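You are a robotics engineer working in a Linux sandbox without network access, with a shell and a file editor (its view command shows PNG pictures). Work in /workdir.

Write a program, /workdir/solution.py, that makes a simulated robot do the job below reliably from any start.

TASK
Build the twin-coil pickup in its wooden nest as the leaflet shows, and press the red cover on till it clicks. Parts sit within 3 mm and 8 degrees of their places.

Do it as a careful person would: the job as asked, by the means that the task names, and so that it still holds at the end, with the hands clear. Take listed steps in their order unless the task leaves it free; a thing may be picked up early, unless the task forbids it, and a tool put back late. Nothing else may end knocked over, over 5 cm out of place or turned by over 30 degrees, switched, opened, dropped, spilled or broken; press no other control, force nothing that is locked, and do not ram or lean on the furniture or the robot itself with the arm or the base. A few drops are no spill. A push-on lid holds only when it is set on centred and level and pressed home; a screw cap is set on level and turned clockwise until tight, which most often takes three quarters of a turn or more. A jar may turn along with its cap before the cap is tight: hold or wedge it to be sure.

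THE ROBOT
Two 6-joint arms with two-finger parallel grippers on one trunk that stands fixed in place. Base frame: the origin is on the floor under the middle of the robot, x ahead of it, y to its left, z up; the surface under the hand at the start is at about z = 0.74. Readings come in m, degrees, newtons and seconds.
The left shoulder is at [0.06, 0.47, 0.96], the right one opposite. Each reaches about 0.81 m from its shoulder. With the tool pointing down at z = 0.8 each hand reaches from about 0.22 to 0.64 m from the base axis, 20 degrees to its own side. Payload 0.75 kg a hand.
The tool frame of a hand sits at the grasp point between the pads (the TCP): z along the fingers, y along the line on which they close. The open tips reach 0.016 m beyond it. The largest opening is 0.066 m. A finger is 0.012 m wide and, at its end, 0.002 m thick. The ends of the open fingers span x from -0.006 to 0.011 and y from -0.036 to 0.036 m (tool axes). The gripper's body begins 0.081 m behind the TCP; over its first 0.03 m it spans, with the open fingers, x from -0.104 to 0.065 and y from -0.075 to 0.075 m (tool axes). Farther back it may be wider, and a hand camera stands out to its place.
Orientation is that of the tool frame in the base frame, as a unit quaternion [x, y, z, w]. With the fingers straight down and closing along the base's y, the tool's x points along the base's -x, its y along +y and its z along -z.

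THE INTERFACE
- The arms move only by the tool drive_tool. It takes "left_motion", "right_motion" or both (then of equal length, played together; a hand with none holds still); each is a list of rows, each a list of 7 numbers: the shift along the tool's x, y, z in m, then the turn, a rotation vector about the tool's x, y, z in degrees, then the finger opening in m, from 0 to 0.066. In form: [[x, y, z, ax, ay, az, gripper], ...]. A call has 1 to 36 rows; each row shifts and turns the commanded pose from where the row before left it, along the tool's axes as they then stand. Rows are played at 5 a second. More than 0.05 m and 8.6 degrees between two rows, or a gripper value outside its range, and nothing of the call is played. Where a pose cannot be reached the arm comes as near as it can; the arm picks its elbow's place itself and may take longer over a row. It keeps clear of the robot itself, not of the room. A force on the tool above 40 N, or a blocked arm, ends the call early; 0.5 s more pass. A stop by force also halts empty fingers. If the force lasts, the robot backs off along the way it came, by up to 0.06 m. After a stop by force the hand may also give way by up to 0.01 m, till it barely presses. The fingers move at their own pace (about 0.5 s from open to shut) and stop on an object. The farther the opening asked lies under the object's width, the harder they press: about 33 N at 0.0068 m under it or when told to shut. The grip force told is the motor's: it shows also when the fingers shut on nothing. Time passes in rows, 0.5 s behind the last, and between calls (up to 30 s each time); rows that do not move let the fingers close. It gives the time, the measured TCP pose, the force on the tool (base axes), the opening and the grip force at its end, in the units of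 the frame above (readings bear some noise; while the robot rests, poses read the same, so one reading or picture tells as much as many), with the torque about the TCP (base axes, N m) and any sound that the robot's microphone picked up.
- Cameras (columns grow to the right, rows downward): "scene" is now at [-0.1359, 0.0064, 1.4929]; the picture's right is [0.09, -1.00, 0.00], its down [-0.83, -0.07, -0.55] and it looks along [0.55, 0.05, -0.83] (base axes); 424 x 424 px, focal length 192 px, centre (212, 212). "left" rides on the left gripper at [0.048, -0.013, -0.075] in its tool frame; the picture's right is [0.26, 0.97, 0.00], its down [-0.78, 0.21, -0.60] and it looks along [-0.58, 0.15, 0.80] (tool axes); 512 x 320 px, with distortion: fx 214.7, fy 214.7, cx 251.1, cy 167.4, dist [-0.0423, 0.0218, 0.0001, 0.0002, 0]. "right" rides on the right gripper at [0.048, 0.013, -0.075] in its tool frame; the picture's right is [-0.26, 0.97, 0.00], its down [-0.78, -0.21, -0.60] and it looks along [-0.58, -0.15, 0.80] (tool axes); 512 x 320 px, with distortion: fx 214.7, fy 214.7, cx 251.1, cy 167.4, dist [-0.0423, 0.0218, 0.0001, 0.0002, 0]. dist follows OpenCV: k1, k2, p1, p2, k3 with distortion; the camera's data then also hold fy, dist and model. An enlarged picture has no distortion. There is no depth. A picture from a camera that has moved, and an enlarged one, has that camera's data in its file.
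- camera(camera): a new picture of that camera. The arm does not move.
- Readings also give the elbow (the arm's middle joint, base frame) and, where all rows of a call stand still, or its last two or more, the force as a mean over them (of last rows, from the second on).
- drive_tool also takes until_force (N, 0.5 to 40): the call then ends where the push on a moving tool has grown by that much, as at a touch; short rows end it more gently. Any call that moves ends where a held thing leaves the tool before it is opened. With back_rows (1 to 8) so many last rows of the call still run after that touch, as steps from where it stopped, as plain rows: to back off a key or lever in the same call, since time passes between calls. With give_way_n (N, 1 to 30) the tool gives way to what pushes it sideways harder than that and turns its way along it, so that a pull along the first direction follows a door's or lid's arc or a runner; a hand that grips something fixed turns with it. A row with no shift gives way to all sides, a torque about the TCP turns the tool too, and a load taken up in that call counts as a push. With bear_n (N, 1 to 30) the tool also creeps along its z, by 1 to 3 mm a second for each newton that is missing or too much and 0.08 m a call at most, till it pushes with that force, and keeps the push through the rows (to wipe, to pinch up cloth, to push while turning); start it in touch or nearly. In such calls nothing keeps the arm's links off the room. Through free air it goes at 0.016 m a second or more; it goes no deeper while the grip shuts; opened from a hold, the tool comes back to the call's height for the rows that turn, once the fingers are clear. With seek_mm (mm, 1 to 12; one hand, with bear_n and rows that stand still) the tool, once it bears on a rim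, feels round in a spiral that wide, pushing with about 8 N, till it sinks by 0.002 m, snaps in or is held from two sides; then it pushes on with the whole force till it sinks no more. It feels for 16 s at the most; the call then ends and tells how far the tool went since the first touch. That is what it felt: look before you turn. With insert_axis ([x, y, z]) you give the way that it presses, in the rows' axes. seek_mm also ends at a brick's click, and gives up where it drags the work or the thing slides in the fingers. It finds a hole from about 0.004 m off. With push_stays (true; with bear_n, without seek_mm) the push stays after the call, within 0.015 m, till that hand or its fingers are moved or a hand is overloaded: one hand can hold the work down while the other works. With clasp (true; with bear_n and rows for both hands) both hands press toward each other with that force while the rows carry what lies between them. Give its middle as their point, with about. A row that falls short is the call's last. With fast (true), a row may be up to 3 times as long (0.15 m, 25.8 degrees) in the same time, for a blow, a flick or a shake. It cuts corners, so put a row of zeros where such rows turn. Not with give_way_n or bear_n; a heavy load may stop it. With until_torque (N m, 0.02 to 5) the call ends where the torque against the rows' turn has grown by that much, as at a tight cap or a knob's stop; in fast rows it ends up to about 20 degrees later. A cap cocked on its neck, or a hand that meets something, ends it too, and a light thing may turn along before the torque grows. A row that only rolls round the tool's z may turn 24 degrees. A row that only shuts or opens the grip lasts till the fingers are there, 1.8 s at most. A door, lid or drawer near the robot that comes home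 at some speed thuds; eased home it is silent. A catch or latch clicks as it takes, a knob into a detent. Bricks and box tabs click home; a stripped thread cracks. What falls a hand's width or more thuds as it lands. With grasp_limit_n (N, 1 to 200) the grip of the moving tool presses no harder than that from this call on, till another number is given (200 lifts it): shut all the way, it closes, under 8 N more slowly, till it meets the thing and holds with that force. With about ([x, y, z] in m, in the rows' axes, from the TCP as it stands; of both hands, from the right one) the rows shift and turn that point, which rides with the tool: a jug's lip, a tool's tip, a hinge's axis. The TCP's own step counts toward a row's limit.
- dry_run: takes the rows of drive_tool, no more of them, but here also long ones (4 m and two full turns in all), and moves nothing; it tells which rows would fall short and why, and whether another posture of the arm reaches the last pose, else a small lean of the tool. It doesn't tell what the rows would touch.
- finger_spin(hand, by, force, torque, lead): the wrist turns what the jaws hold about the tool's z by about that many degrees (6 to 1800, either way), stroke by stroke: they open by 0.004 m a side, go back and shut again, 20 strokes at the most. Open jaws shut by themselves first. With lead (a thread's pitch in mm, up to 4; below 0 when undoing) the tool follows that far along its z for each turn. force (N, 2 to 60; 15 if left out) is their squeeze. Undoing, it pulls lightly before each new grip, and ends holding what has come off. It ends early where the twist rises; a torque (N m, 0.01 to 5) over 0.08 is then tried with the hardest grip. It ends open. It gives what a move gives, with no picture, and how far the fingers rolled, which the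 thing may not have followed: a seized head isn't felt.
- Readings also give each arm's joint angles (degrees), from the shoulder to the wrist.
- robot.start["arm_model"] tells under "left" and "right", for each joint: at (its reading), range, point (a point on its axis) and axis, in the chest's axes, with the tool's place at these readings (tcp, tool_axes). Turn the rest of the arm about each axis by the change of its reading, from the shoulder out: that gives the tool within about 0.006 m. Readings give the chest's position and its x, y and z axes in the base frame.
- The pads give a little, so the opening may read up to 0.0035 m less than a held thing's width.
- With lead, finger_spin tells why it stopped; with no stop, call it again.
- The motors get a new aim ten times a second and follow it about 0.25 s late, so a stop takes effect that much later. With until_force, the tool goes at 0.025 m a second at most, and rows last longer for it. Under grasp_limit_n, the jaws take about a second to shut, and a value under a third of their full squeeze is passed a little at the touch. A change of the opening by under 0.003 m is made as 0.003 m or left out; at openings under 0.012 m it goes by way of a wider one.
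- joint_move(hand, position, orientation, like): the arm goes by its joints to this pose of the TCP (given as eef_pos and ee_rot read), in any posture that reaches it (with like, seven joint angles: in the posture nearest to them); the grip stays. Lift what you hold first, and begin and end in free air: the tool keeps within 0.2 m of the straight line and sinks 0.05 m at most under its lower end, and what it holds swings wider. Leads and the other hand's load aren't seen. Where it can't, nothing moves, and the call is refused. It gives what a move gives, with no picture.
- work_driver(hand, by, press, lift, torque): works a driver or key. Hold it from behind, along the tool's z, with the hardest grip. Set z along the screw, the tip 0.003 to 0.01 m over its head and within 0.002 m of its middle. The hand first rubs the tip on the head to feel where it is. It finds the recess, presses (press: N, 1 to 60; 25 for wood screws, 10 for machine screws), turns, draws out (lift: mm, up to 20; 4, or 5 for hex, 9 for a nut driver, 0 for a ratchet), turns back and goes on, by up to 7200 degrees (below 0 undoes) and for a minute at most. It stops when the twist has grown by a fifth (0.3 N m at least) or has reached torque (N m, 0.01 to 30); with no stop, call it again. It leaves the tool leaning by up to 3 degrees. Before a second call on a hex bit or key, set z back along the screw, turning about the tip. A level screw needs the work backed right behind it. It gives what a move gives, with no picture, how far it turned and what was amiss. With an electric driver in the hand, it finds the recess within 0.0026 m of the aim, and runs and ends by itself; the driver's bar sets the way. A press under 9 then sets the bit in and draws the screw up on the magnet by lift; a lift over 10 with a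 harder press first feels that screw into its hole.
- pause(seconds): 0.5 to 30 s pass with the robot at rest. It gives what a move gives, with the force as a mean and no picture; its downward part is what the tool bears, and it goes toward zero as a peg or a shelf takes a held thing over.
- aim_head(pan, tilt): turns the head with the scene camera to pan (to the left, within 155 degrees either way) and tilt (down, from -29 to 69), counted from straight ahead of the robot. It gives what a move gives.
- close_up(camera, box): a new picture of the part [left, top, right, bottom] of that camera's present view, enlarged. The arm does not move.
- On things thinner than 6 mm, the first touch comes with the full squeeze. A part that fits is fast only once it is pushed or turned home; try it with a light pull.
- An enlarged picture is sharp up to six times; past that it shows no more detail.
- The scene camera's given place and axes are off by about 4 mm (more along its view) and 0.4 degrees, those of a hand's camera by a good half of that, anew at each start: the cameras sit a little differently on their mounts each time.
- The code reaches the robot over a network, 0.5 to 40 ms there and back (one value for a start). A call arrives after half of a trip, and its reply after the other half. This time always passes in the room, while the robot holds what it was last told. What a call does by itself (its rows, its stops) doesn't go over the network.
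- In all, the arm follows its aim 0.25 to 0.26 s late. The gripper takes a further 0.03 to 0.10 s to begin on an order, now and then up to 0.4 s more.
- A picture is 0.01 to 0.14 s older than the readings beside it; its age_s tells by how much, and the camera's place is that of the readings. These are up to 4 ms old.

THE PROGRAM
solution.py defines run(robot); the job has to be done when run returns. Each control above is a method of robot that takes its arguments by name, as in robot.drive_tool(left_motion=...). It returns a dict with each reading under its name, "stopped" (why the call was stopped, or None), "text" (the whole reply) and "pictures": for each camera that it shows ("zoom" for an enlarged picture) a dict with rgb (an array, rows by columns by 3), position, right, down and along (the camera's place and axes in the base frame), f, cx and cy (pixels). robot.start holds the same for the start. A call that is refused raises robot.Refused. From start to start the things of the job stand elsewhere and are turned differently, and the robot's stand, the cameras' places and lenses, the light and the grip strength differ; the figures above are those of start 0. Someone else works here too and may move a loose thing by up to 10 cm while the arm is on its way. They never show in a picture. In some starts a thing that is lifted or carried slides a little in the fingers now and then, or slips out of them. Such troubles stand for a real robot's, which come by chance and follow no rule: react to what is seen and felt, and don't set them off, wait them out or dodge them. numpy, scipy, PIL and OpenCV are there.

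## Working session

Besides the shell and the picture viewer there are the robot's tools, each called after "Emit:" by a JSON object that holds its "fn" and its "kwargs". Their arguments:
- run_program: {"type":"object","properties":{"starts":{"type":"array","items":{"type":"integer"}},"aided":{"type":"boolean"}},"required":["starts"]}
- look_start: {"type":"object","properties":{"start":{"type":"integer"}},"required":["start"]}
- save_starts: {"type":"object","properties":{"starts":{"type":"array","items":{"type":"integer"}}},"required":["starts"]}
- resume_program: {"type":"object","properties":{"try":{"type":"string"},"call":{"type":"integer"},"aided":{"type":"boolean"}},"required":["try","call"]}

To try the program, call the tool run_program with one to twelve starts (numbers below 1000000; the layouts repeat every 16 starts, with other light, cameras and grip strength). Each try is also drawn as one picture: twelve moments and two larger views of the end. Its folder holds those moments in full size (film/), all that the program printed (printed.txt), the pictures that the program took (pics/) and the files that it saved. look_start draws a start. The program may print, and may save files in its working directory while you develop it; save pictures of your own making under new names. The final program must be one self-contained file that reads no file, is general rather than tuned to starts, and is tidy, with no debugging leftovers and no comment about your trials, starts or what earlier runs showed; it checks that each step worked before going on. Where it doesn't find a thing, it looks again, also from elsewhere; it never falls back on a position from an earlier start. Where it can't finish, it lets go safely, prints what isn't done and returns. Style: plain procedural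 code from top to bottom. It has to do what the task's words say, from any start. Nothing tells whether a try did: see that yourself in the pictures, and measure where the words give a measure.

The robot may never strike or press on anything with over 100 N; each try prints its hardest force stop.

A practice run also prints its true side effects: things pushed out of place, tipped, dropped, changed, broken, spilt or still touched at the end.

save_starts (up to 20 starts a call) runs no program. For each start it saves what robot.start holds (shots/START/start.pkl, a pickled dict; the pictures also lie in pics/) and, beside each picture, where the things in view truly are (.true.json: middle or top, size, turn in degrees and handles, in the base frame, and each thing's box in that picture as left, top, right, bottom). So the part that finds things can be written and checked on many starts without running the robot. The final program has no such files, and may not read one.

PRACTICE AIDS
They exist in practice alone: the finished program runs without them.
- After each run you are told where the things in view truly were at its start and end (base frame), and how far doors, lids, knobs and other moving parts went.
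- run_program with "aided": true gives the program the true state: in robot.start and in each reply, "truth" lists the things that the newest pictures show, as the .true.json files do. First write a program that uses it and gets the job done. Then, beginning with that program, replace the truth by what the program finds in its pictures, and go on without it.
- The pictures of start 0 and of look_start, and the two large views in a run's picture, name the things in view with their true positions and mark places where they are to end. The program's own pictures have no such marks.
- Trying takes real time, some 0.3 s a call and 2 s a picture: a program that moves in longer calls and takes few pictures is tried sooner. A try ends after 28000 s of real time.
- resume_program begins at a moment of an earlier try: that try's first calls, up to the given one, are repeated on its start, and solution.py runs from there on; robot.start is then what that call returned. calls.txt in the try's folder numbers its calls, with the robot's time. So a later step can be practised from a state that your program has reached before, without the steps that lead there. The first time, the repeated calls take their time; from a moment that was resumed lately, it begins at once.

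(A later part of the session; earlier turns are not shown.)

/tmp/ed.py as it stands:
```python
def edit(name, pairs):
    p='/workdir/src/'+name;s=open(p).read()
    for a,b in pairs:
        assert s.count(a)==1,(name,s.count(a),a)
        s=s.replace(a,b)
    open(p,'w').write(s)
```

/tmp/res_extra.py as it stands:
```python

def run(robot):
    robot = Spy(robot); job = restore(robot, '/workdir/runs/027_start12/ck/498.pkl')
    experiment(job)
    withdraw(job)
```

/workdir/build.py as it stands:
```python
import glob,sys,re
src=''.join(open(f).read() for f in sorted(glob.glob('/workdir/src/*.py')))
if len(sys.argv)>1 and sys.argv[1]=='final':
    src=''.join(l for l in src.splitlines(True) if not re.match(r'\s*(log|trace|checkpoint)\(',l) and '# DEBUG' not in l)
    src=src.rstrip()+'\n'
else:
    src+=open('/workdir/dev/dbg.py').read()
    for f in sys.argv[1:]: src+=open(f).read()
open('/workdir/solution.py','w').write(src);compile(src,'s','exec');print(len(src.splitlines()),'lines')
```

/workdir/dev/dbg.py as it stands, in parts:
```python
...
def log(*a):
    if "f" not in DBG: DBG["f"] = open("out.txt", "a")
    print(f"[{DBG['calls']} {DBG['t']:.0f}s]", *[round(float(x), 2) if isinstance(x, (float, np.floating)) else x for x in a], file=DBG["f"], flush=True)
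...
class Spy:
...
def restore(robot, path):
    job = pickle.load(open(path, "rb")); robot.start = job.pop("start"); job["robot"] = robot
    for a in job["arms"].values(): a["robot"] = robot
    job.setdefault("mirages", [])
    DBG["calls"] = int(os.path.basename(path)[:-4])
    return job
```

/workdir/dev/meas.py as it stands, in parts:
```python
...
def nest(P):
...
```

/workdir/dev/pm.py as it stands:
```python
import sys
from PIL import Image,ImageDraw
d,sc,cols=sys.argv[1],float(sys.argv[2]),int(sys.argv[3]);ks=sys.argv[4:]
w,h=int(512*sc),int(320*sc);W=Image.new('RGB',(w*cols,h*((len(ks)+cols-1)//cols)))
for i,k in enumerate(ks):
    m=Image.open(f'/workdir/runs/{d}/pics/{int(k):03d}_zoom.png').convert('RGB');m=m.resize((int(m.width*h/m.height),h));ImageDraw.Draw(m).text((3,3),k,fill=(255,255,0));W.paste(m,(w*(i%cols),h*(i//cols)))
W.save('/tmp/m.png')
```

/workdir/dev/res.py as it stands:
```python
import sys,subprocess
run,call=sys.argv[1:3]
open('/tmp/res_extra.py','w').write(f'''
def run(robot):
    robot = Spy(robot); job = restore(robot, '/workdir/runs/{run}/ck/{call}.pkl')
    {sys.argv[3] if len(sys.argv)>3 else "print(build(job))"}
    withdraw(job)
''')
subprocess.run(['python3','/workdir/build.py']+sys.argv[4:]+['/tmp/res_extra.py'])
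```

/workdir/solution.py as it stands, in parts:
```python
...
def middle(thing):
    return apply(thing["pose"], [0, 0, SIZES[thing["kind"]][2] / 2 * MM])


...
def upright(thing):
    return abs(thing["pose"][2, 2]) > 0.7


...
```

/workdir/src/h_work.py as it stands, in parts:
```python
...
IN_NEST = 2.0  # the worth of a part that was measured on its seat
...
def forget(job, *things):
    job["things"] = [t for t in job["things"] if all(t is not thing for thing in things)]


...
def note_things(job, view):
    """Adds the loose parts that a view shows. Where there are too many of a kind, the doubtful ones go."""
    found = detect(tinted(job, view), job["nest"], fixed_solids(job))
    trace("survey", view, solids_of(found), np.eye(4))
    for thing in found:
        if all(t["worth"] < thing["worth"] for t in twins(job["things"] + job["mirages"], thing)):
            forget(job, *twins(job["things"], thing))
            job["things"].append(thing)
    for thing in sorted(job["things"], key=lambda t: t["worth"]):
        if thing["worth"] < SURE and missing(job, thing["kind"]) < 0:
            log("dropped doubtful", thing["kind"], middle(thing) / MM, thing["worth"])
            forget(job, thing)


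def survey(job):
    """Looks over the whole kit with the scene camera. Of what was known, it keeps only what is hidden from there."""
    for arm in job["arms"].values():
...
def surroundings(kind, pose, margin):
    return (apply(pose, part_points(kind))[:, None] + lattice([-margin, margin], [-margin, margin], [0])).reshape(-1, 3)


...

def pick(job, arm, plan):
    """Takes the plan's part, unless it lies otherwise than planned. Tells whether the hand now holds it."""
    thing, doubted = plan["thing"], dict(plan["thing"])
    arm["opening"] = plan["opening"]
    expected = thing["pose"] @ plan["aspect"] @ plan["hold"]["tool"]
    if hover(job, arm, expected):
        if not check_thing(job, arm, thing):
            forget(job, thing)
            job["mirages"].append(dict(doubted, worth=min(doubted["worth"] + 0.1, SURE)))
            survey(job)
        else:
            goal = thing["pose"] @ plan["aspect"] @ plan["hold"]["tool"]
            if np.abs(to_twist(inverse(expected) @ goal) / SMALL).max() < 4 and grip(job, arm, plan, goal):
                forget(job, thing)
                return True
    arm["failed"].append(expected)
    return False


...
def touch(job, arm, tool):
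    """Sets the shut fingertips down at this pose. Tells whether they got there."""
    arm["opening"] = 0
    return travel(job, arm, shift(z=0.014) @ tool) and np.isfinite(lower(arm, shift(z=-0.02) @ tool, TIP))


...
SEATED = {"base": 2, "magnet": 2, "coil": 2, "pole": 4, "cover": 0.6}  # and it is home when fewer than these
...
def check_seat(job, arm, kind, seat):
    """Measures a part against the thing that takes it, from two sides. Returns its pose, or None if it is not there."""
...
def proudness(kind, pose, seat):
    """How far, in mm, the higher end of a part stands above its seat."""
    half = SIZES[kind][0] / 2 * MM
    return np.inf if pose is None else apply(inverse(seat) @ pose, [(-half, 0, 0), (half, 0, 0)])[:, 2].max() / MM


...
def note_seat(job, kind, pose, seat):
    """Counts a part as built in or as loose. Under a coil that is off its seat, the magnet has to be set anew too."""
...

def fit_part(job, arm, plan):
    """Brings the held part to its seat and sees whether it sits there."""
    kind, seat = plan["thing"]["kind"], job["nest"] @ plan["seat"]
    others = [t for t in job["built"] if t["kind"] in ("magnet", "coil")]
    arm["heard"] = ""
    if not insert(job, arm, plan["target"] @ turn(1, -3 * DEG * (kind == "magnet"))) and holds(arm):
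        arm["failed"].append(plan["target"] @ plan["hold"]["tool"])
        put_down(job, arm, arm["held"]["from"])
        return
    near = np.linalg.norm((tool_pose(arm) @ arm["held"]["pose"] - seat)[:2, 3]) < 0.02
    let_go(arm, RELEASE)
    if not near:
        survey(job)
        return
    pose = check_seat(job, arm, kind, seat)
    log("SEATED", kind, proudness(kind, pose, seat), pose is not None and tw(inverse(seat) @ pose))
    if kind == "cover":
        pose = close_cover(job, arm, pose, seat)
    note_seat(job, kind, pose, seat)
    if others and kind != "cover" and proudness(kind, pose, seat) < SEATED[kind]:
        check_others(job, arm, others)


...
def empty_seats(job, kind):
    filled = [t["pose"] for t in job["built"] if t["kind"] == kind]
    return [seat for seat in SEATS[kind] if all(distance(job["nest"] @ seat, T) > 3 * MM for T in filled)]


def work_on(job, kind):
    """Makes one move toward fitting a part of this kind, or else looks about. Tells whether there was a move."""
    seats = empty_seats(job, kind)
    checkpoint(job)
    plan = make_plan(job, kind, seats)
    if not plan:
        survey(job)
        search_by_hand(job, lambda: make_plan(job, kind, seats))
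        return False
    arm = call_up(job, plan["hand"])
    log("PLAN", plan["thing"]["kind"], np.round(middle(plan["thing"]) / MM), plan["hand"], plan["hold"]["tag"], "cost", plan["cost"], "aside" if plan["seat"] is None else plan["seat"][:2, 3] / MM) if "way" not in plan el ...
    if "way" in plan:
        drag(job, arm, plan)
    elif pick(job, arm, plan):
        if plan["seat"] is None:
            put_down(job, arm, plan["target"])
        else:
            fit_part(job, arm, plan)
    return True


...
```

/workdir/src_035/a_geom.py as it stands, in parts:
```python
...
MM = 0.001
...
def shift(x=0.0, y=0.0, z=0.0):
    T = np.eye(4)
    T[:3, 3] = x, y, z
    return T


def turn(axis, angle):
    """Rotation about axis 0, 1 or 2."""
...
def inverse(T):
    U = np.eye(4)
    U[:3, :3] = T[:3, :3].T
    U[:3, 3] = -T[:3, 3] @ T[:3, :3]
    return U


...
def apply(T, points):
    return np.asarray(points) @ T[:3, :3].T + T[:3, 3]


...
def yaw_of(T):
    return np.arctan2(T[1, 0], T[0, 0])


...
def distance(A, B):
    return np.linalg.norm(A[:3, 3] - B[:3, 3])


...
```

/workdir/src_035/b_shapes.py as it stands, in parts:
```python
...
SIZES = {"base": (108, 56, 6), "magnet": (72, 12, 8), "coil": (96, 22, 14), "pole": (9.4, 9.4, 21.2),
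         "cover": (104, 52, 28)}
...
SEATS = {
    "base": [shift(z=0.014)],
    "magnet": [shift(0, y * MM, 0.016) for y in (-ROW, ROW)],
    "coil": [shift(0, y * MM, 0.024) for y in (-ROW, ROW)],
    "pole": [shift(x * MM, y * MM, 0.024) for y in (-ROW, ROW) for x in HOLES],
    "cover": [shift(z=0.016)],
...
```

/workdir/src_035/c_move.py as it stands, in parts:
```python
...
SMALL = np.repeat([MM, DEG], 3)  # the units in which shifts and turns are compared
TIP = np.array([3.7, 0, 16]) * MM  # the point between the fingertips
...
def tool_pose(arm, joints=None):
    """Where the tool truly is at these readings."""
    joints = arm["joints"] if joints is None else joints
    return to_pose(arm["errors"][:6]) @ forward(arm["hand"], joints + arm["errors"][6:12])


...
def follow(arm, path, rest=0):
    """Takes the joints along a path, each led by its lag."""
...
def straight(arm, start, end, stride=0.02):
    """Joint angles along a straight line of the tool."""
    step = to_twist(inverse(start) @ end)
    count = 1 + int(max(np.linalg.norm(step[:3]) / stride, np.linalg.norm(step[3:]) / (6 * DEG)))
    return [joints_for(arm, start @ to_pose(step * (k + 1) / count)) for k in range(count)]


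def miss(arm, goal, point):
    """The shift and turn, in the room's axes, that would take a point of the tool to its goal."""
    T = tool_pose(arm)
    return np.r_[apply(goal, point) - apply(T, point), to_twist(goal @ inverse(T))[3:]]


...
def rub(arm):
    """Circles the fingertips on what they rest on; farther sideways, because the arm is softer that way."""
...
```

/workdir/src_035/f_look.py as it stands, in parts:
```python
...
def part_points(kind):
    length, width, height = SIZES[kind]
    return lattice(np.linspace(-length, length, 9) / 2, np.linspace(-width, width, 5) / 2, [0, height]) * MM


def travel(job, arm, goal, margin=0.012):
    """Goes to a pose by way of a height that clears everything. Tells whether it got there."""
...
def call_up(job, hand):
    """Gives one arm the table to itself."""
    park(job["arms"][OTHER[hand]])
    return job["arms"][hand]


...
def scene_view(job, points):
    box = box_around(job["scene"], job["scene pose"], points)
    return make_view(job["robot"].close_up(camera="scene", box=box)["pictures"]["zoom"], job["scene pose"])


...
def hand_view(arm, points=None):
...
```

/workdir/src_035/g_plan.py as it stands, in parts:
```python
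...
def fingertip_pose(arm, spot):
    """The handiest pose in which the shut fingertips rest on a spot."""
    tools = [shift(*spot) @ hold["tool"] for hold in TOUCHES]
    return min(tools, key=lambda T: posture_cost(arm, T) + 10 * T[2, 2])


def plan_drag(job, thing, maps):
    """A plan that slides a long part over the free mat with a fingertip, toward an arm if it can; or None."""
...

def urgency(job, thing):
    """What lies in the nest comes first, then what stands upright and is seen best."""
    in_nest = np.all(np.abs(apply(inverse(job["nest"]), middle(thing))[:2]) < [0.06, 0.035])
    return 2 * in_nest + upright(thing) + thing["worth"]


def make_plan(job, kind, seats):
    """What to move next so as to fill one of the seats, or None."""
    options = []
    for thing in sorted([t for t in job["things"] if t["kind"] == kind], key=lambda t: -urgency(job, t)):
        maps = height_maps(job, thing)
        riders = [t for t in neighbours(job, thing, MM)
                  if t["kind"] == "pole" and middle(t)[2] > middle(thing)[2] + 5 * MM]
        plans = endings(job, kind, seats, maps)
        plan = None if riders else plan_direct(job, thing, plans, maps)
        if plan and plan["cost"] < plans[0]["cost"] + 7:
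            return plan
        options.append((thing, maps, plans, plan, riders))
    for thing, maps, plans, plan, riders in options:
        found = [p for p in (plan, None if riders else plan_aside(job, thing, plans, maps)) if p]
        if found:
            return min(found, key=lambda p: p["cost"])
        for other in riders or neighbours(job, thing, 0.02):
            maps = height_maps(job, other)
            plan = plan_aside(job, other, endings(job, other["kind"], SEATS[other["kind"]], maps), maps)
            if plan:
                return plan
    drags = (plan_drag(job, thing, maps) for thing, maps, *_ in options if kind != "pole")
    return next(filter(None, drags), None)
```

```bash
cd /workdir && cat > /tmp/rec.py <<'EOF'

def run(robot):
    robot = Spy(robot)
    job = restore(robot, '/workdir/runs/041_start1009/ck/204.pkl')
    plan = make_plan(job, "magnet", empty_seats(job, "magnet"))
    arm = call_up(job, plan["hand"])
    print(pick(job, arm, plan))
    pts = surroundings("cover", job["nest"] @ SEATS["cover"][0], 0.02)
    def pic(): scene_view(job, pts); hand_view(arm, pts)
    pic()
    held = arm["held"]; kind = held["kind"]
    pose = tool_pose(arm) @ held["pose"]
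    top = apply(pose, part_points(kind))[:, 2].max() - SIZES[kind][2] * MM
    level = shift(*pose[:2, 3], top) @ turn(2, yaw_of(pose))
    for z in (0, 0.005, 0.015):
        goal = shift(z=z) @ level @ inverse(held["pose"])
        follow(arm, straight(arm, tool_pose(arm), goal, 1.5 * MM), rest=1)
        log(z, miss(arm, goal, TIP) / SMALL)
        pic()
EOF
python3 build.py /tmp/rec.py
```

```text
1790 lines
```

Emit:
{"fn": "resume_program", "kwargs": {"try": "041_start1009", "call": 204}}

```text
start 1009: the program ran to its end; ended at 393 s after 19 calls; force stops 0; side effects: pu coil1 is still touched; picture: runs/042_start1009/film.png
truly, at the start (base frame, m): green pickup base middle [0.312, 0.178, 0.752], turned 143.0 degrees; grey bar magnet middle [0.363, -0.001, 0.744], turned 68.0 degrees; wound coil middle [0.417, -0.194, 0.747], turned -90.0 degrees; grey bar magnet middle [0.354, -0.211, 0.744], turned -97.0 degrees; wound coil middle [0.532, -0.228, 0.747], turned 162.0 degrees; steel pole piece middle [0.562, 0.192, 0.75], turned -31.0 degrees; steel pole piece middle [0.497, -0.008, 0.745], turned 80.0 degrees; steel pole piece middle [0.354, -0.117, 0.75], turned -140.0 degrees; steel pole piece middle [0.616, 0.059, 0.75], turned 62.0 degrees; steel pole piece middle [0.373, -0.205, 0.745], turned 80.0 degrees; steel pole piece middle [0.586, 0.025, 0.75], turned 106.0 degrees; red pickup cover middle [0.568, -0.104, 0.754], turned 92.0 degrees; silver knurled nut middle [0.325, 0.255, 0.744], turned -90.0 degrees; silver knurled nut middle [0.385, 0.255, 0.744], turned -90.0 degrees; red tape gun middle [0.439, -0.378, 0.769], turned 5.0 degrees; silver knurled nut middle [0.445, 0.255, 0.744], turned -90.0 degrees
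truly, at the end (base frame, m): green pickup base middle [0.429, -0.056, 0.766], turned -90.0 degrees; grey bar magnet middle [0.441, -0.055, 0.762], turned 90.0 degrees; wound coil middle [0.418, -0.056, 0.771], turned -90.0 degrees; grey bar magnet middle [0.418, -0.056, 0.76], turned 90.0 degrees; wound coil middle [0.445, -0.056, 0.791], turned -86.0 degrees; steel pole piece middle [0.578, -0.015, 0.745], turned 90.0 degrees; steel pole piece middle [0.354, -0.117, 0.75], turned -140.0 degrees; steel pole piece middle [0.417, -0.027, 0.774], turned 2.0 degrees; steel pole piece middle [0.258, 0.06, 0.75], turned 33.0 degrees; steel pole piece middle [0.272, 0.009, 0.75], turned -55.0 degrees; red pickup cover middle [0.568, -0.104, 0.754], turned 92.0 degrees; tapered control panel middle [0.32, 0.4, 0.751], turned -90.0 degrees; leaflet middle [0.756, -0.116, 0.873], turned -86.0 degrees; red tape gun middle [0.439, -0.378, 0.769], turned 5.0 degrees; leaflet middle [0.714, 0.4, 0.873], turned -90.0 degrees
truly, parts that move: brown carton left bottom flap turns from 90 (shut) to 0 (open) degrees: 0 at the start, 0 to 0 on the way, 0 at the end; brown carton front bottom flap turns from 90 (shut) to 0 (open) degrees: 0 at the start, 0 to 0 on the way, 0 at the end; brown carton left wall turns from 90 (shut) to 0 (open) degrees: 2 at the start, 2 to 2 on the way, 2 at the end; brown carton left top flap turns from 90 (shut) to 0 (open) degrees: 0 at the start, 0 to 0 on the way, 0 at the end; brown carton front top flap turns from 90 (shut) to 0 (open) degrees: 0 at the start, 0 to 0 on the way, 0 at the end
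True
```

```bash
cd /workdir; grep -v step runs/042_start1009/out.txt; ls runs/042_start1009/pics | grep png | tr '\n' ' '; python3 dev/pm.py 042_start1009 0.8 4 $(ls runs/042_start1009/pics | grep zoom.png | tail -8 | cut -c1-3)
```

```text
[208 383s] check coil 0.97 [ 0.59  0.02  0.28  0.05  0.03 -0.29]
[212 386s] grip 0.75 width 21.5 [-0.4   0.86 -0.75] [-0.43  0.95 -0.54  0.33  0.04  0.01]
[215 388s] 0 [-1.74  1.49  2.7   1.26  0.85 -0.13]
[218 390s] 0.01 [-0.46  1.95  6.18  1.29  0.34 -0.09]
[221 393s] 0.01 [-1.24  2.37  8.01  1.17  0.35 -0.07]
240_zoom.png 245_zoom.png 250_zoom.png 251_zoom.png 253_zoom.png 254_zoom.png 256_zoom.png 257_zoom.png 259_zoom.png 260_zoom.png 
```

View /tmp/m.png

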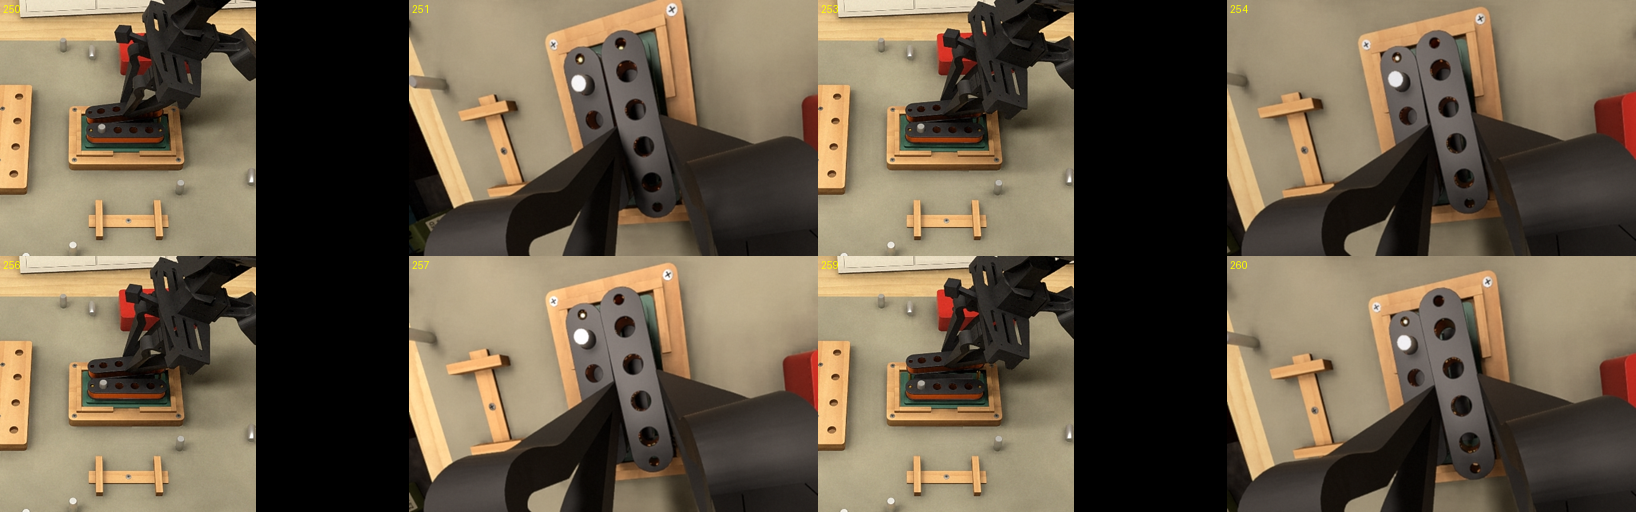

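```bash
cd /workdir && cat /tmp/ed.py && python3 - <<'EOF'
exec(open('/tmp/ed.py').read())
edit('h_work', [
('''def pick(job, arm, plan):
''','''def draw_out(arm):
    """Levels the held part by raising its lower end, so that it does not bind, and eases it up out of the nest."""
    held = arm["held"]
    pose = tool_pose(arm) @ held["pose"]
    height = apply(pose, part_points(held["kind"]) * [1, 1, 0])[:, 2].max()
    level = shift(*pose[:2, 3], height) @ turn(2, yaw_of(pose)) @ inverse(held["pose"])
    for lift in (0, 0.015):
        follow(arm, straight(arm, tool_pose(arm), shift(z=lift) @ level, 1.5 * MM), rest=1)


def pick(job, arm, plan):
'''),
('''                forget(job, thing)
                return True
''','''                forget(job, thing)
                if thing["worth"] == IN_NEST and thing["kind"] in ("coil", "cover"):
                    draw_out(arm)
                return True
'''),
('''def fit_part(job, arm, plan):
''','''def tamp(job, magnet):
    """For a magnet in the base that no grasp fits: rubs it toward its slot if it stands proud, and measures it."""
    seat = min((job["nest"] @ T for T in SEATS["magnet"]), key=lambda T: distance(T, magnet["pose"]))
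    arm = call_up(job, "left" if seat[1, 3] > 0 else "right")
    tool = fingertip_pose(arm, apply(magnet["pose"], (0, 0, SIZES["magnet"][2] * MM)))
    if proudness("magnet", magnet["pose"], seat) >= SEATED["magnet"] and touch(job, arm, tool):
        rub(arm)
    travel(job, arm, shift(z=0.03) @ tool)
    forget(job, magnet)
    note_seat(job, "magnet", check_seat(job, arm, "magnet", seat), seat)


def fit_part(job, arm, plan):
'''),
('''    if not plan:
        survey(job)
''','''    wedged = [t for t in job["things"] if t["kind"] == "magnet" and t["worth"] == IN_NEST]
    if not plan and wedged:
        log("tamp")
        tamp(job, wedged[0])
        return True
    if not plan:
        survey(job)
'''),
])
EOF
python3 dev/res.py 041_start1009 204
```

```text
def edit(name, pairs):
    p='/workdir/src/'+name;s=open(p).read()
    for a,b in pairs:
        assert s.count(a)==1,(name,s.count(a),a)
        s=s.replace(a,b)
    open(p,'w').write(s)
1776 linesTraceback (most recent call last):
  File "<stdin>", line 2, in <module>
  File "<string>", line 2, in edit
FileNotFoundError: [Errno 2] No such file or directory: '/workdir/src/h_work'
```

Emit:
{"fn": "resume_program", "kwargs": {"try": "041_start1009", "call": 204}}

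```text
start 1009: the program ran to its end; ended at 817 s after 117 calls; force stops 0; side effects: none; picture: runs/043_start1009/film.png
truly, at the start (base frame, m): green pickup base middle [0.312, 0.178, 0.752], turned 143.0 degrees; grey bar magnet middle [0.363, -0.001, 0.744], turned 68.0 degrees; wound coil middle [0.417, -0.194, 0.747], turned -90.0 degrees; grey bar magnet middle [0.354, -0.211, 0.744], turned -97.0 degrees; wound coil middle [0.532, -0.228, 0.747], turned 162.0 degrees; steel pole piece middle [0.562, 0.192, 0.75], turned -31.0 degrees; steel pole piece middle [0.497, -0.008, 0.745], turned 80.0 degrees; steel pole piece middle [0.354, -0.117, 0.75], turned -140.0 degrees; steel pole piece middle [0.616, 0.059, 0.75], turned 62.0 degrees; steel pole piece middle [0.373, -0.205, 0.745], turned 80.0 degrees; steel pole piece middle [0.586, 0.025, 0.75], turned 106.0 degrees; red pickup cover middle [0.568, -0.104, 0.754], turned 92.0 degrees; silver knurled nut middle [0.325, 0.255, 0.744], turned -90.0 degrees; silver knurled nut middle [0.385, 0.255, 0.744], turned -90.0 degrees; red tape gun middle [0.439, -0.378, 0.769], turned 5.0 degrees; silver knurled nut middle [0.445, 0.255, 0.744], turned -90.0 degrees
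truly, at the end (base frame, m): green pickup base middle [0.429, -0.056, 0.766], turned -90.0 degrees; grey bar magnet middle [0.441, -0.056, 0.762], turned 90.0 degrees; wound coil middle [0.418, -0.055, 0.771], turned -90.0 degrees; grey bar magnet middle [0.418, -0.056, 0.76], turned 90.0 degrees; wound coil middle [0.441, -0.167, 0.747], turned 180.0 degrees; steel pole piece middle [0.578, -0.015, 0.745], turned 90.0 degrees; steel pole piece middle [0.354, -0.117, 0.75], turned -140.0 degrees; steel pole piece middle [0.417, -0.026, 0.774], turned 3.0 degrees; steel pole piece middle [0.373, -0.205, 0.745], turned 80.0 degrees; steel pole piece middle [0.586, 0.025, 0.75], turned 106.0 degrees; steel pole piece middle [0.258, 0.06, 0.75], turned 33.0 degrees; steel pole piece middle [0.272, 0.009, 0.75], turned -55.0 degrees; red pickup cover middle [0.568, -0.104, 0.754], turned 92.0 degrees; tapered control panel middle [0.32, 0.4, 0.751], turned -90.0 degrees; brown carton left bottom flap middle [0.328, -0.565, 0.748], turned to 0.0 degrees (shut 90.0, open 0.0); brown carton front bottom flap middle [0.324, -0.595, 0.742], turned to 0.0 degrees (shut 90.0, open 0.0)
truly, parts that move: brown carton left bottom flap turns from 90 (shut) to 0 (open) degrees: 0 at the start, 0 to 0 on the way, 0 at the end; brown carton front bottom flap turns from 90 (shut) to 0 (open) degrees: 0 at the start, 0 to 0 on the way, 0 at the end; brown carton left wall turns from 90 (shut) to 0 (open) degrees: 2 at the start, 2 to 2 on the way, 2 at the end; brown carton left top flap turns from 90 (shut) to 0 (open) degrees: 0 at the start, 0 to 0 on the way, 0 at the end; brown carton front top flap turns from 90 (shut) to 0 (open) degrees: 0 at the start, 0 to 0 on the way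, 0 at the end
no magnet was found that could be grasped
```

```bash
cd /workdir && python3 - <<'EOF'
exec(open('/tmp/ed.py').read())
edit('h_work.py', [
('''def pick(job, arm, plan):
''','''def draw_out(arm):
    """Levels the held part by raising its lower end, so that it does not bind, and eases it up out of the nest."""
    held = arm["held"]
    pose = tool_pose(arm) @ held["pose"]
    height = apply(pose, part_points(held["kind"]) * [1, 1, 0])[:, 2].max()
    level = shift(*pose[:2, 3], height) @ turn(2, yaw_of(pose)) @ inverse(held["pose"])
    for lift in (0, 0.015):
        follow(arm, straight(arm, tool_pose(arm), shift(z=lift) @ level, 1.5 * MM), rest=1)


def pick(job, arm, plan):
'''),
('''                forget(job, thing)
                return True
''','''                forget(job, thing)
                if thing["worth"] == IN_NEST and thing["kind"] in ("coil", "cover"):
                    draw_out(arm)
                return True
'''),
('''def fit_part(job, arm, plan):
''','''def tamp(job, magnet):
    """For a magnet in the base that no grasp fits: rubs it toward its slot if it stands proud, and measures it."""
    seat = min((job["nest"] @ T for T in SEATS["magnet"]), key=lambda T: distance(T, magnet["pose"]))
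    arm = call_up(job, "left" if seat[1, 3] > 0 else "right")
    tool = fingertip_pose(arm, apply(magnet["pose"], (0, 0, SIZES["magnet"][2] * MM)))
    if proudness("magnet", magnet["pose"], seat) >= SEATED["magnet"] and touch(job, arm, tool):
        rub(arm)
    travel(job, arm, shift(z=0.03) @ tool)
    forget(job, magnet)
    note_seat(job, "magnet", check_seat(job, arm, "magnet", seat), seat)


def fit_part(job, arm, plan):
'''),
('''    if not plan:
        survey(job)
''','''    wedged = [t for t in job["things"] if t["kind"] == "magnet" and t["worth"] == IN_NEST]
    if not plan and wedged:
        log("tamp")
        tamp(job, wedged[0])
        return True
    if not plan:
        survey(job)
'''),
])
EOF
python3 dev/res.py 041_start1009 204 && grep -c "def tamp" solution.py; grep -v step runs/043_start1009/out.txt | sed 's/  */ /g' | cut -c1-150 | head -24
```

```text
1805 lines
1
[204 0s] CHECKPOINT
[205 373s] PLAN coil [451. -52. 779.] right [22. 0. 0. 30. 0. 0.] cost 5.4 aside
[208 383s] check coil 0.98 [ 0.3 -0.22 0.32 0.05 0.04 -0.31]
[212 386s] grip 0.49 width 21.5 [ 1.03 0.87 -0.49] [ 0.67 0.37 -0.53 0.39 -0.5 -0.21]
[224 408s] put down True [-1.92 -1.34 -0.09 -0.61 0.41 -0.22] 21.5
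[227 410s] CHECKPOINT
[232 415s] dropped doubtful pole [657.42 79.86 744.71] 0.5
[232 415s] dropped doubtful magnet [431.24 -47.9 785.72] 0.51
[232 415s] survey [('cov', [574, -101, 754], 0.99), ('coi', [447, -165, 747], 0.98), ('pol', [592, 27, 751], 0.91), ('mag', [451, -54, 760], 0.93), ('
[235 442s] by hand [ 603.63 -101.42 754. ] 10
[239 458s] by hand [556.17 117.3 740. ] 10
[243 479s] by hand [556.21 -22.7 740. ] 10
[245 486s] by hand [ 556.25 -182.7 740. ] 10
[247 492s] dropped doubtful pole [419.8 -10.52 764.8 ] 0.63
[247 492s] by hand [436.21 -52.73 740. ] 11
[250 507s] by hand [386.16 167.26 740. ] 11
[252 515s] by hand [316.19 27.24 740. ] 11
[256 532s] by hand [ 316.24 -152.76 740. ] 11
[258 540s] by hand [ 436.26 -222.73 740. ] 11
[258 540s] CHECKPOINT
[263 548s] dropped doubtful pole [657.45 79.9 744.71] 0.5
[263 548s] dropped doubtful magnet [431.24 -47.91 785.72] 0.52
[263 548s] dropped doubtful pole [436.24 -21.64 770.7 ] 0.62
[263 548s] survey [('cov', [574, -101, 754], 0.99), ('coi', [447, -165, 747], 0.98), ('pol', [592, 27, 751], 0.9), ('mag', [451, -54, 760], 0.93), ('p
```

Emit:
{"fn": "resume_program", "kwargs": {"try": "041_start1009", "call": 204}}

```text
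start 1009: the program ran to its end; ended at 970 s after 188 calls; force stops 1, the hardest at 45 N; side effects: none; picture: runs/044_start1009/film.png
truly, at the start (base frame, m): green pickup base middle [0.312, 0.178, 0.752], turned 143.0 degrees; grey bar magnet middle [0.363, -0.001, 0.744], turned 68.0 degrees; wound coil middle [0.417, -0.194, 0.747], turned -90.0 degrees; grey bar magnet middle [0.354, -0.211, 0.744], turned -97.0 degrees; wound coil middle [0.532, -0.228, 0.747], turned 162.0 degrees; steel pole piece middle [0.562, 0.192, 0.75], turned -31.0 degrees; steel pole piece middle [0.497, -0.008, 0.745], turned 80.0 degrees; steel pole piece middle [0.354, -0.117, 0.75], turned -140.0 degrees; steel pole piece middle [0.616, 0.059, 0.75], turned 62.0 degrees; steel pole piece middle [0.373, -0.205, 0.745], turned 80.0 degrees; steel pole piece middle [0.586, 0.025, 0.75], turned 106.0 degrees; red pickup cover middle [0.568, -0.104, 0.754], turned 92.0 degrees; silver knurled nut middle [0.325, 0.255, 0.744], turned -90.0 degrees; silver knurled nut middle [0.385, 0.255, 0.744], turned -90.0 degrees; red tape gun middle [0.439, -0.378, 0.769], turned 5.0 degrees; silver knurled nut middle [0.445, 0.255, 0.744], turned -90.0 degrees
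truly, at the end (base frame, m): green pickup base middle [0.493, -0.033, 0.763], turned -75.0 degrees; grey bar magnet middle [0.505, -0.029, 0.755], turned 105.0 degrees; wound coil middle [0.484, -0.036, 0.771], turned -75.0 degrees; grey bar magnet middle [0.481, -0.036, 0.76], turned 105.0 degrees; wound coil middle [0.441, -0.163, 0.747], turned -180.0 degrees; steel pole piece middle [0.578, -0.015, 0.745], turned 90.0 degrees; steel pole piece middle [0.354, -0.117, 0.75], turned -140.0 degrees; steel pole piece middle [0.478, -0.009, 0.776], turned 45.0 degrees; steel pole piece middle [0.373, -0.205, 0.745], turned 80.0 degrees; steel pole piece middle [0.586, 0.025, 0.75], turned 106.0 degrees; steel pole piece middle [0.258, 0.06, 0.75], turned 33.0 degrees; steel pole piece middle [0.272, 0.009, 0.75], turned -55.0 degrees; red pickup cover middle [0.568, -0.104, 0.754], turned 92.0 degrees; tapered control panel middle [0.32, 0.4, 0.751], turned -90.0 degrees; brown carton left bottom flap middle [0.328, -0.565, 0.748], turned to 0.0 degrees (shut 90.0, open 0.0); brown carton front bottom flap middle [0.324, -0.595, 0.742], turned to 0.0 degrees (shut 90.0, open 0.0)
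truly, parts that move: brown carton left bottom flap turns from 90 (shut) to 0 (open) degrees: 0 at the start, 0 to 0 on the way, 0 at the end; brown carton front bottom flap turns from 90 (shut) to 0 (open) degrees: 0 at the start, 0 to 0 on the way, 0 at the end; brown carton left wall turns from 90 (shut) to 0 (open) degrees: 2 at the start, 2 to 2 on the way, 2 at the end; brown carton left top flap turns from 90 (shut) to 0 (open) degrees: 0 at the start, 0 to 0 on the way, 0 at the end; brown carton front top flap turns from 90 (shut) to 0 (open) degrees: 0 at the start, 0 to 0 on the way, 0 at the end
a magnet could not be fitted
```

```bash
cd /workdir; grep -v "step\|CHECK" runs/044_start1009/out.txt | sed 's/  */ /g' | cut -c1-150 | head -60; ls runs/044_start1009/dbg | head -24 | tr '\n' ' '; python3 dev/show.py 044_start1009 0.8 4 4 6 8 10 12 14 16 18
```

```text
[205 373s] PLAN coil [451. -52. 779.] right [22. 0. 0. 30. 0. 0.] cost 5.4 aside
[208 383s] check coil 0.97 [ 0.35 -0.14 0.38 0.05 0.04 -0.29]
[212 386s] grip -0.89 width 21.5 [0.02 1.34 0.89] [-0. 0.97 0.66 0.39 -0.01 -0.17]
[222 411s] put down True [-1.04 -0.65 0.23 -0.28 0.3 -0.14] 21.1
[225 413s] tamp
[228 421s] seat base 0.9 [-0.36 -1.47 -0.02 -0.04 0.03 0.04]
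[228 421s] after magnet 0.91 [-0.37 -0.17 0.54 0.88 -0.45 -0.26]
[230 423s] seat base 0.93 [-0.55 -1.44 0.15 0.03 0.06 0.03]
[230 423s] after magnet 0.97 [ 0.66 -1.21 -1.18 0.01 1.53 0.13]
[239 446s] REPLY drive_tool stopped in row 11 (left hand): the force on the tool passed its limit at 45 N (the readings are from after the stop); the 
[239 446s] dragged [36.39 28.41 -0.37 0.96 -0.76 1.56]
[243 452s] dropped doubtful magnet [444.59 -47.09 778.83] 0.61
[245 452s] dropped doubtful pole [657.42 79.84 744.71] 0.5
[245 452s] survey [('cov', [574, -101, 754], 0.99), ('coi', [447, -161, 747], 0.96), ('pol', [592, 27, 751], 0.91), ('mag', [440, -51, 784], 0.93), ('
[260 491s] dragged [ -0.81 -27.22 6.52 -4.17 0.44 -1.14]
[264 496s] dropped doubtful pole [491.21 -43.13 750.61] 0.52
[266 496s] dropped doubtful pole [481.44 -63.64 750.6 ] 0.6
[266 496s] dropped doubtful pole [277.82 10.97 750.6 ] 0.66
[266 496s] dropped doubtful pole [583.82 -10.22 744.7 ] 0.7
[266 496s] survey [('cov', [574, -101, 754], 0.99), ('coi', [447, -161, 747], 0.97), ('pol', [474, -33, 765], 0.75), ('pol', [592, 27, 751], 0.91), ('
[266 496s] PLAN pole [474. -33. 765.] right [ 9. 0. 0. 25. 0. 0.] cost 5.15 aside
[269 522s] check pole 0.32 [-1.68 5.97 0.02 -0.01 0.01 0. ]
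[272 526s] dropped doubtful pole [657.42 79.82 744.71] 0.51
[273 526s] dropped doubtful pole [474.43 -42.8 764.7 ] 0.62
[274 526s] dropped doubtful pole [583.88 -10.44 744.7 ] 0.65
[274 526s] dropped doubtful pole [263.89 62.07 750.6 ] 0.67
[274 526s] survey [('cov', [574, -101, 754], 0.99), ('coi', [447, -161, 747], 0.97), ('mag', [495, -55, 744], 0.88), ('pol', [592, 27, 751], 0.91), ('
[274 526s] PLAN pole [469. -24. 769.] left [ 9. 0. 0. 25. 0. 0.] cost 5.15 aside
[277 553s] check pole 0.36 [ 1.94 1.23 0.02 0. -0. -0. ]
[280 558s] dropped doubtful pole [657.71 79.93 744.71] 0.5
[280 558s] dropped doubtful pole [583.85 -11.82 744.7 ] 0.57
[281 558s] dropped doubtful pole [474.41 -42.84 764.7 ] 0.58
[282 558s] dropped doubtful pole [277.8 11.03 750.6 ] 0.65
[282 558s] dropped doubtful pole [263.89 62.09 750.6 ] 0.67
[282 558s] survey [('cov', [574, -101, 754], 0.99), ('coi', [447, -161, 747], 0.97), ('mag', [488, -59, 744], 0.94), ('pol', [360, -115, 751], 0.83), 
[282 558s] PLAN pole [472. -24. 765.] left [ 9. 0. 0. 25. 0. 0.] cost 5.15 aside
[285 587s] check pole 0.52 [-7.59 8.23 0.01 -0.01 0. 0. ]
[286 594s] PLAN pole [464. -32. 765.] right [ 9. 0. 0. 25. 0. 0.] cost 5.15 aside
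[289 606s] check pole 0.44 [-2.81 -6.03 0.03 0.01 -0.01 0. ]
[292 610s] dropped doubtful pole [657.42 79.84 744.71] 0.5
[293 610s] dropped doubtful pole [483.02 -50.44 750.6 ] 0.55
[294 610s] dropped doubtful pole [583.78 -10.26 744.7 ] 0.62
[294 610s] dropped doubtful pole [277.81 10.99 750.6 ] 0.67
[294 610s] survey [('cov', [574, -101, 754], 0.99), ('coi', [447, -161, 747], 0.98), ('coi', [476, -49, 745], 0.85), ('pol', [592, 27, 751], 0.9), ('p
[294 610s] PLAN pole [474. -22. 765.] right [ 9. 0. 0. 25. 0. 0.] cost 5.16 aside
[297 636s] check pole 0.4 [ 4.29 -5.84 0. -0.01 -0.02 0. ]
[302 640s] dropped doubtful pole [657.41 79.81 744.71] 0.51
[302 640s] dropped doubtful pole [277.81 10.93 750.6 ] 0.65
[302 640s] survey [('cov', [574, -101, 754], 0.99), ('coi', [447, -161, 747], 0.97), ('mag', [489, -50, 744], 0.91), ('pol', [592, 27, 751], 0.91), ('
[302 640s] PLAN pole [466. -15. 771.] right [ 9. 0. 0. 25. 0. 0.] cost 5.15 aside
[305 668s] check pole 0.54 [ 4.67 5.03 0. 0.01 -0. 0. ]
[306 674s] PLAN pole [461. -11. 771.] left [ 9. 0. 0. 25. 0. 0.] cost 5.15 aside
[309 686s] check pole 0.59 [-4.68 4.26 -0.04 0. 0.01 0. ]
[310 692s] PLAN pole [457. -15. 771.] right [ 9. 0. 0. 30. 0. 0.] cost 5.18 aside
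[313 704s] check pole 0.57 [ 7.07 0.24 -0. 0.02 -0.01 0. ]
[313 704s] PLAN pole [457. -8. 771.] right [ 9. 0. 0. 25. 0. 0.] cost 5.15 aside
[315 709s] check pole 0.54 [ 2.42 4.58 0. 0. -0.01 0. ]
[318 712s] grip 13.3 width 22.9 [ -9.91 2.08 -13.3 ] [ -9.91 2.08 -13.3 -0.76 0.26 0.08]
[319 713s] PLAN pole [452. -6. 771.] right [ 9. 0. 0. 25. 0. 0.] cost 5.16 aside
[321 718s] check pole 0.62 [ 2.52 0.09 -0.03 0.01 -0.01 0. ]
001_208_check_coil.pkl 002_223_aside_coil.pkl 003_228_seat_base.pkl 004_228_after_magnet.pkl 005_230_seat_base.pkl 006_230_after_magnet.pkl 007_242_survey.pkl 008_243_survey.pkl 009_244_survey.pkl 010_245_survey.pkl 011_263_survey.pkl 012_264_survey.pkl 013_265_survey.pkl 014_266_survey.pkl 015_269_check_pole.pkl 016_271_survey.pkl 017_272_survey.pkl 018_273_survey.pkl 019_274_survey.pkl 020_277_check_pole.pkl 021_279_survey.pkl 022_280_survey.pkl 023_281_survey.pkl 024_282_survey.pkl 
```

View /tmp/m.png

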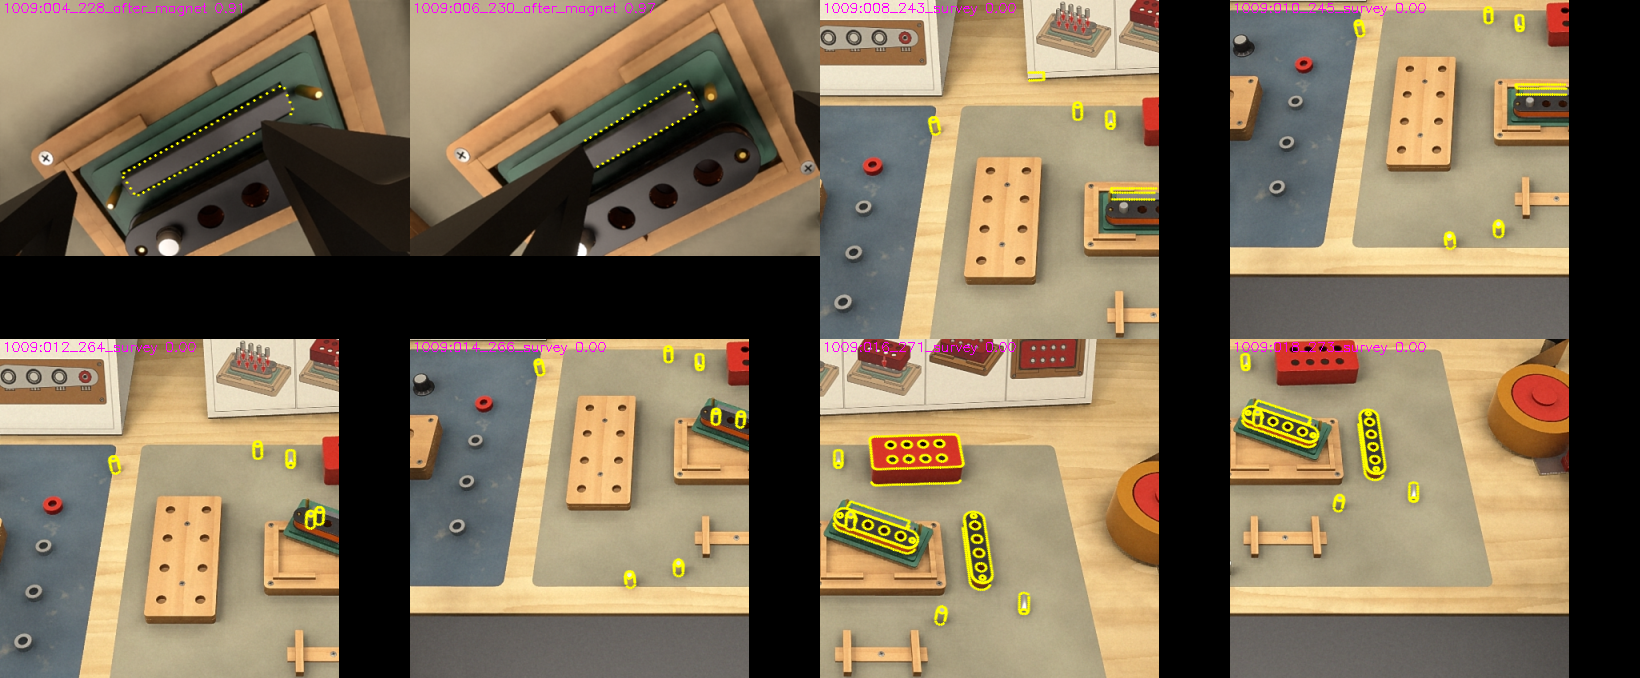

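```bash
cd /workdir; python3 - <<'EOF'
exec(open('/tmp/ed.py').read())
edit('g_plan.py', [
('''def urgency(job, thing):
    """What lies in the nest comes first, then what stands upright and is seen best."""
    in_nest = np.all(np.abs(apply(inverse(job["nest"]), middle(thing))[:2]) < [0.06, 0.035])
    return 2 * in_nest + upright(thing) + thing["worth"]
''','''def in_nest(job, thing):
    return np.all(np.abs(apply(inverse(job["nest"]), middle(thing))[:2]) < [0.06, 0.035])


def urgency(job, thing):
    """What lies in the nest comes first, then what stands upright and is seen best."""
    return 2 * in_nest(job, thing) + upright(thing) + thing["worth"]
'''),
('''    drags = (plan_drag(job, thing, maps) for thing, maps, *_ in options if kind != "pole")
''','''    drags = (plan_drag(job, thing, maps) for thing, maps, *_ in options if kind != "pole" and not in_nest(job, thing))
'''),
])
EOF
ls runs/044_start1009/ck | head -4; python3 dev/res.py 044_start1009 230 && grep -c "not in_nest" solution.py
```

```text
204.pkl
225.pkl
230.pkl
245.pkl
1808 lines
1
```

Emit:
{"fn": "resume_program", "kwargs": {"try": "044_start1009", "call": 230}}

```text
start 1009: the program ran to its end; ended at 1087 s after 249 calls; force stops 1, the hardest at 40 N; side effects: none; picture: runs/045_start1009/film.png
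truly, at the start (base frame, m): green pickup base middle [0.312, 0.178, 0.752], turned 143.0 degrees; grey bar magnet middle [0.363, -0.001, 0.744], turned 68.0 degrees; wound coil middle [0.417, -0.194, 0.747], turned -90.0 degrees; grey bar magnet middle [0.354, -0.211, 0.744], turned -97.0 degrees; wound coil middle [0.532, -0.228, 0.747], turned 162.0 degrees; steel pole piece middle [0.562, 0.192, 0.75], turned -31.0 degrees; steel pole piece middle [0.497, -0.008, 0.745], turned 80.0 degrees; steel pole piece middle [0.354, -0.117, 0.75], turned -140.0 degrees; steel pole piece middle [0.616, 0.059, 0.75], turned 62.0 degrees; steel pole piece middle [0.373, -0.205, 0.745], turned 80.0 degrees; steel pole piece middle [0.586, 0.025, 0.75], turned 106.0 degrees; red pickup cover middle [0.568, -0.104, 0.754], turned 92.0 degrees; silver knurled nut middle [0.325, 0.255, 0.744], turned -90.0 degrees; silver knurled nut middle [0.385, 0.255, 0.744], turned -90.0 degrees; red tape gun middle [0.439, -0.378, 0.769], turned 5.0 degrees; silver knurled nut middle [0.445, 0.255, 0.744], turned -90.0 degrees
truly, at the end (base frame, m): green pickup base middle [0.431, -0.056, 0.766], turned -90.0 degrees; grey bar magnet middle [0.44, -0.056, 0.762], turned 90.0 degrees; wound coil middle [0.419, -0.055, 0.771], turned -90.0 degrees; grey bar magnet middle [0.42, -0.056, 0.76], turned 90.0 degrees; wound coil middle [0.443, -0.056, 0.775], turned 90.0 degrees; steel pole piece middle [0.578, -0.015, 0.745], turned 90.0 degrees; steel pole piece middle [0.354, -0.117, 0.75], turned -140.0 degrees; steel pole piece middle [0.418, -0.027, 0.774], turned 4.0 degrees; steel pole piece middle [0.373, -0.205, 0.745], turned 80.0 degrees; steel pole piece middle [0.258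, 0.06, 0.75], turned 33.0 degrees; steel pole piece middle [0.272, 0.009, 0.75], turned -55.0 degrees; red pickup cover middle [0.568, -0.104, 0.754], turned 92.0 degrees; tapered control panel middle [0.32, 0.4, 0.751], turned -90.0 degrees; brown carton left bottom flap middle [0.328, -0.565, 0.748], turned to 0.0 degrees (shut 90.0, open 0.0); brown carton front bottom flap middle [0.324, -0.595, 0.742], turned to 0.0 degrees (shut 90.0, open 0.0); brown carton left wall middle [0.415, -0.565, 0.748], turned to 2.0 degrees (shut 90.0, open 0.0)
truly, parts that move: brown carton left bottom flap turns from 90 (shut) to 0 (open) degrees: 0 at the start, 0 to 0 on the way, 0 at the end; brown carton front bottom flap turns from 90 (shut) to 0 (open) degrees: 0 at the start, 0 to 0 on the way, 0 at the end; brown carton left wall turns from 90 (shut) to 0 (open) degrees: 2 at the start, 2 to 2 on the way, 2 at the end; brown carton left top flap turns from 90 (shut) to 0 (open) degrees: 0 at the start, 0 to 0 on the way, 0 at the end; brown carton front top flap turns from 90 (shut) to 0 (open) degrees: 0 at the start, 0 to 0 on the way, 0 at the end
no coil was found that could be grasped
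```

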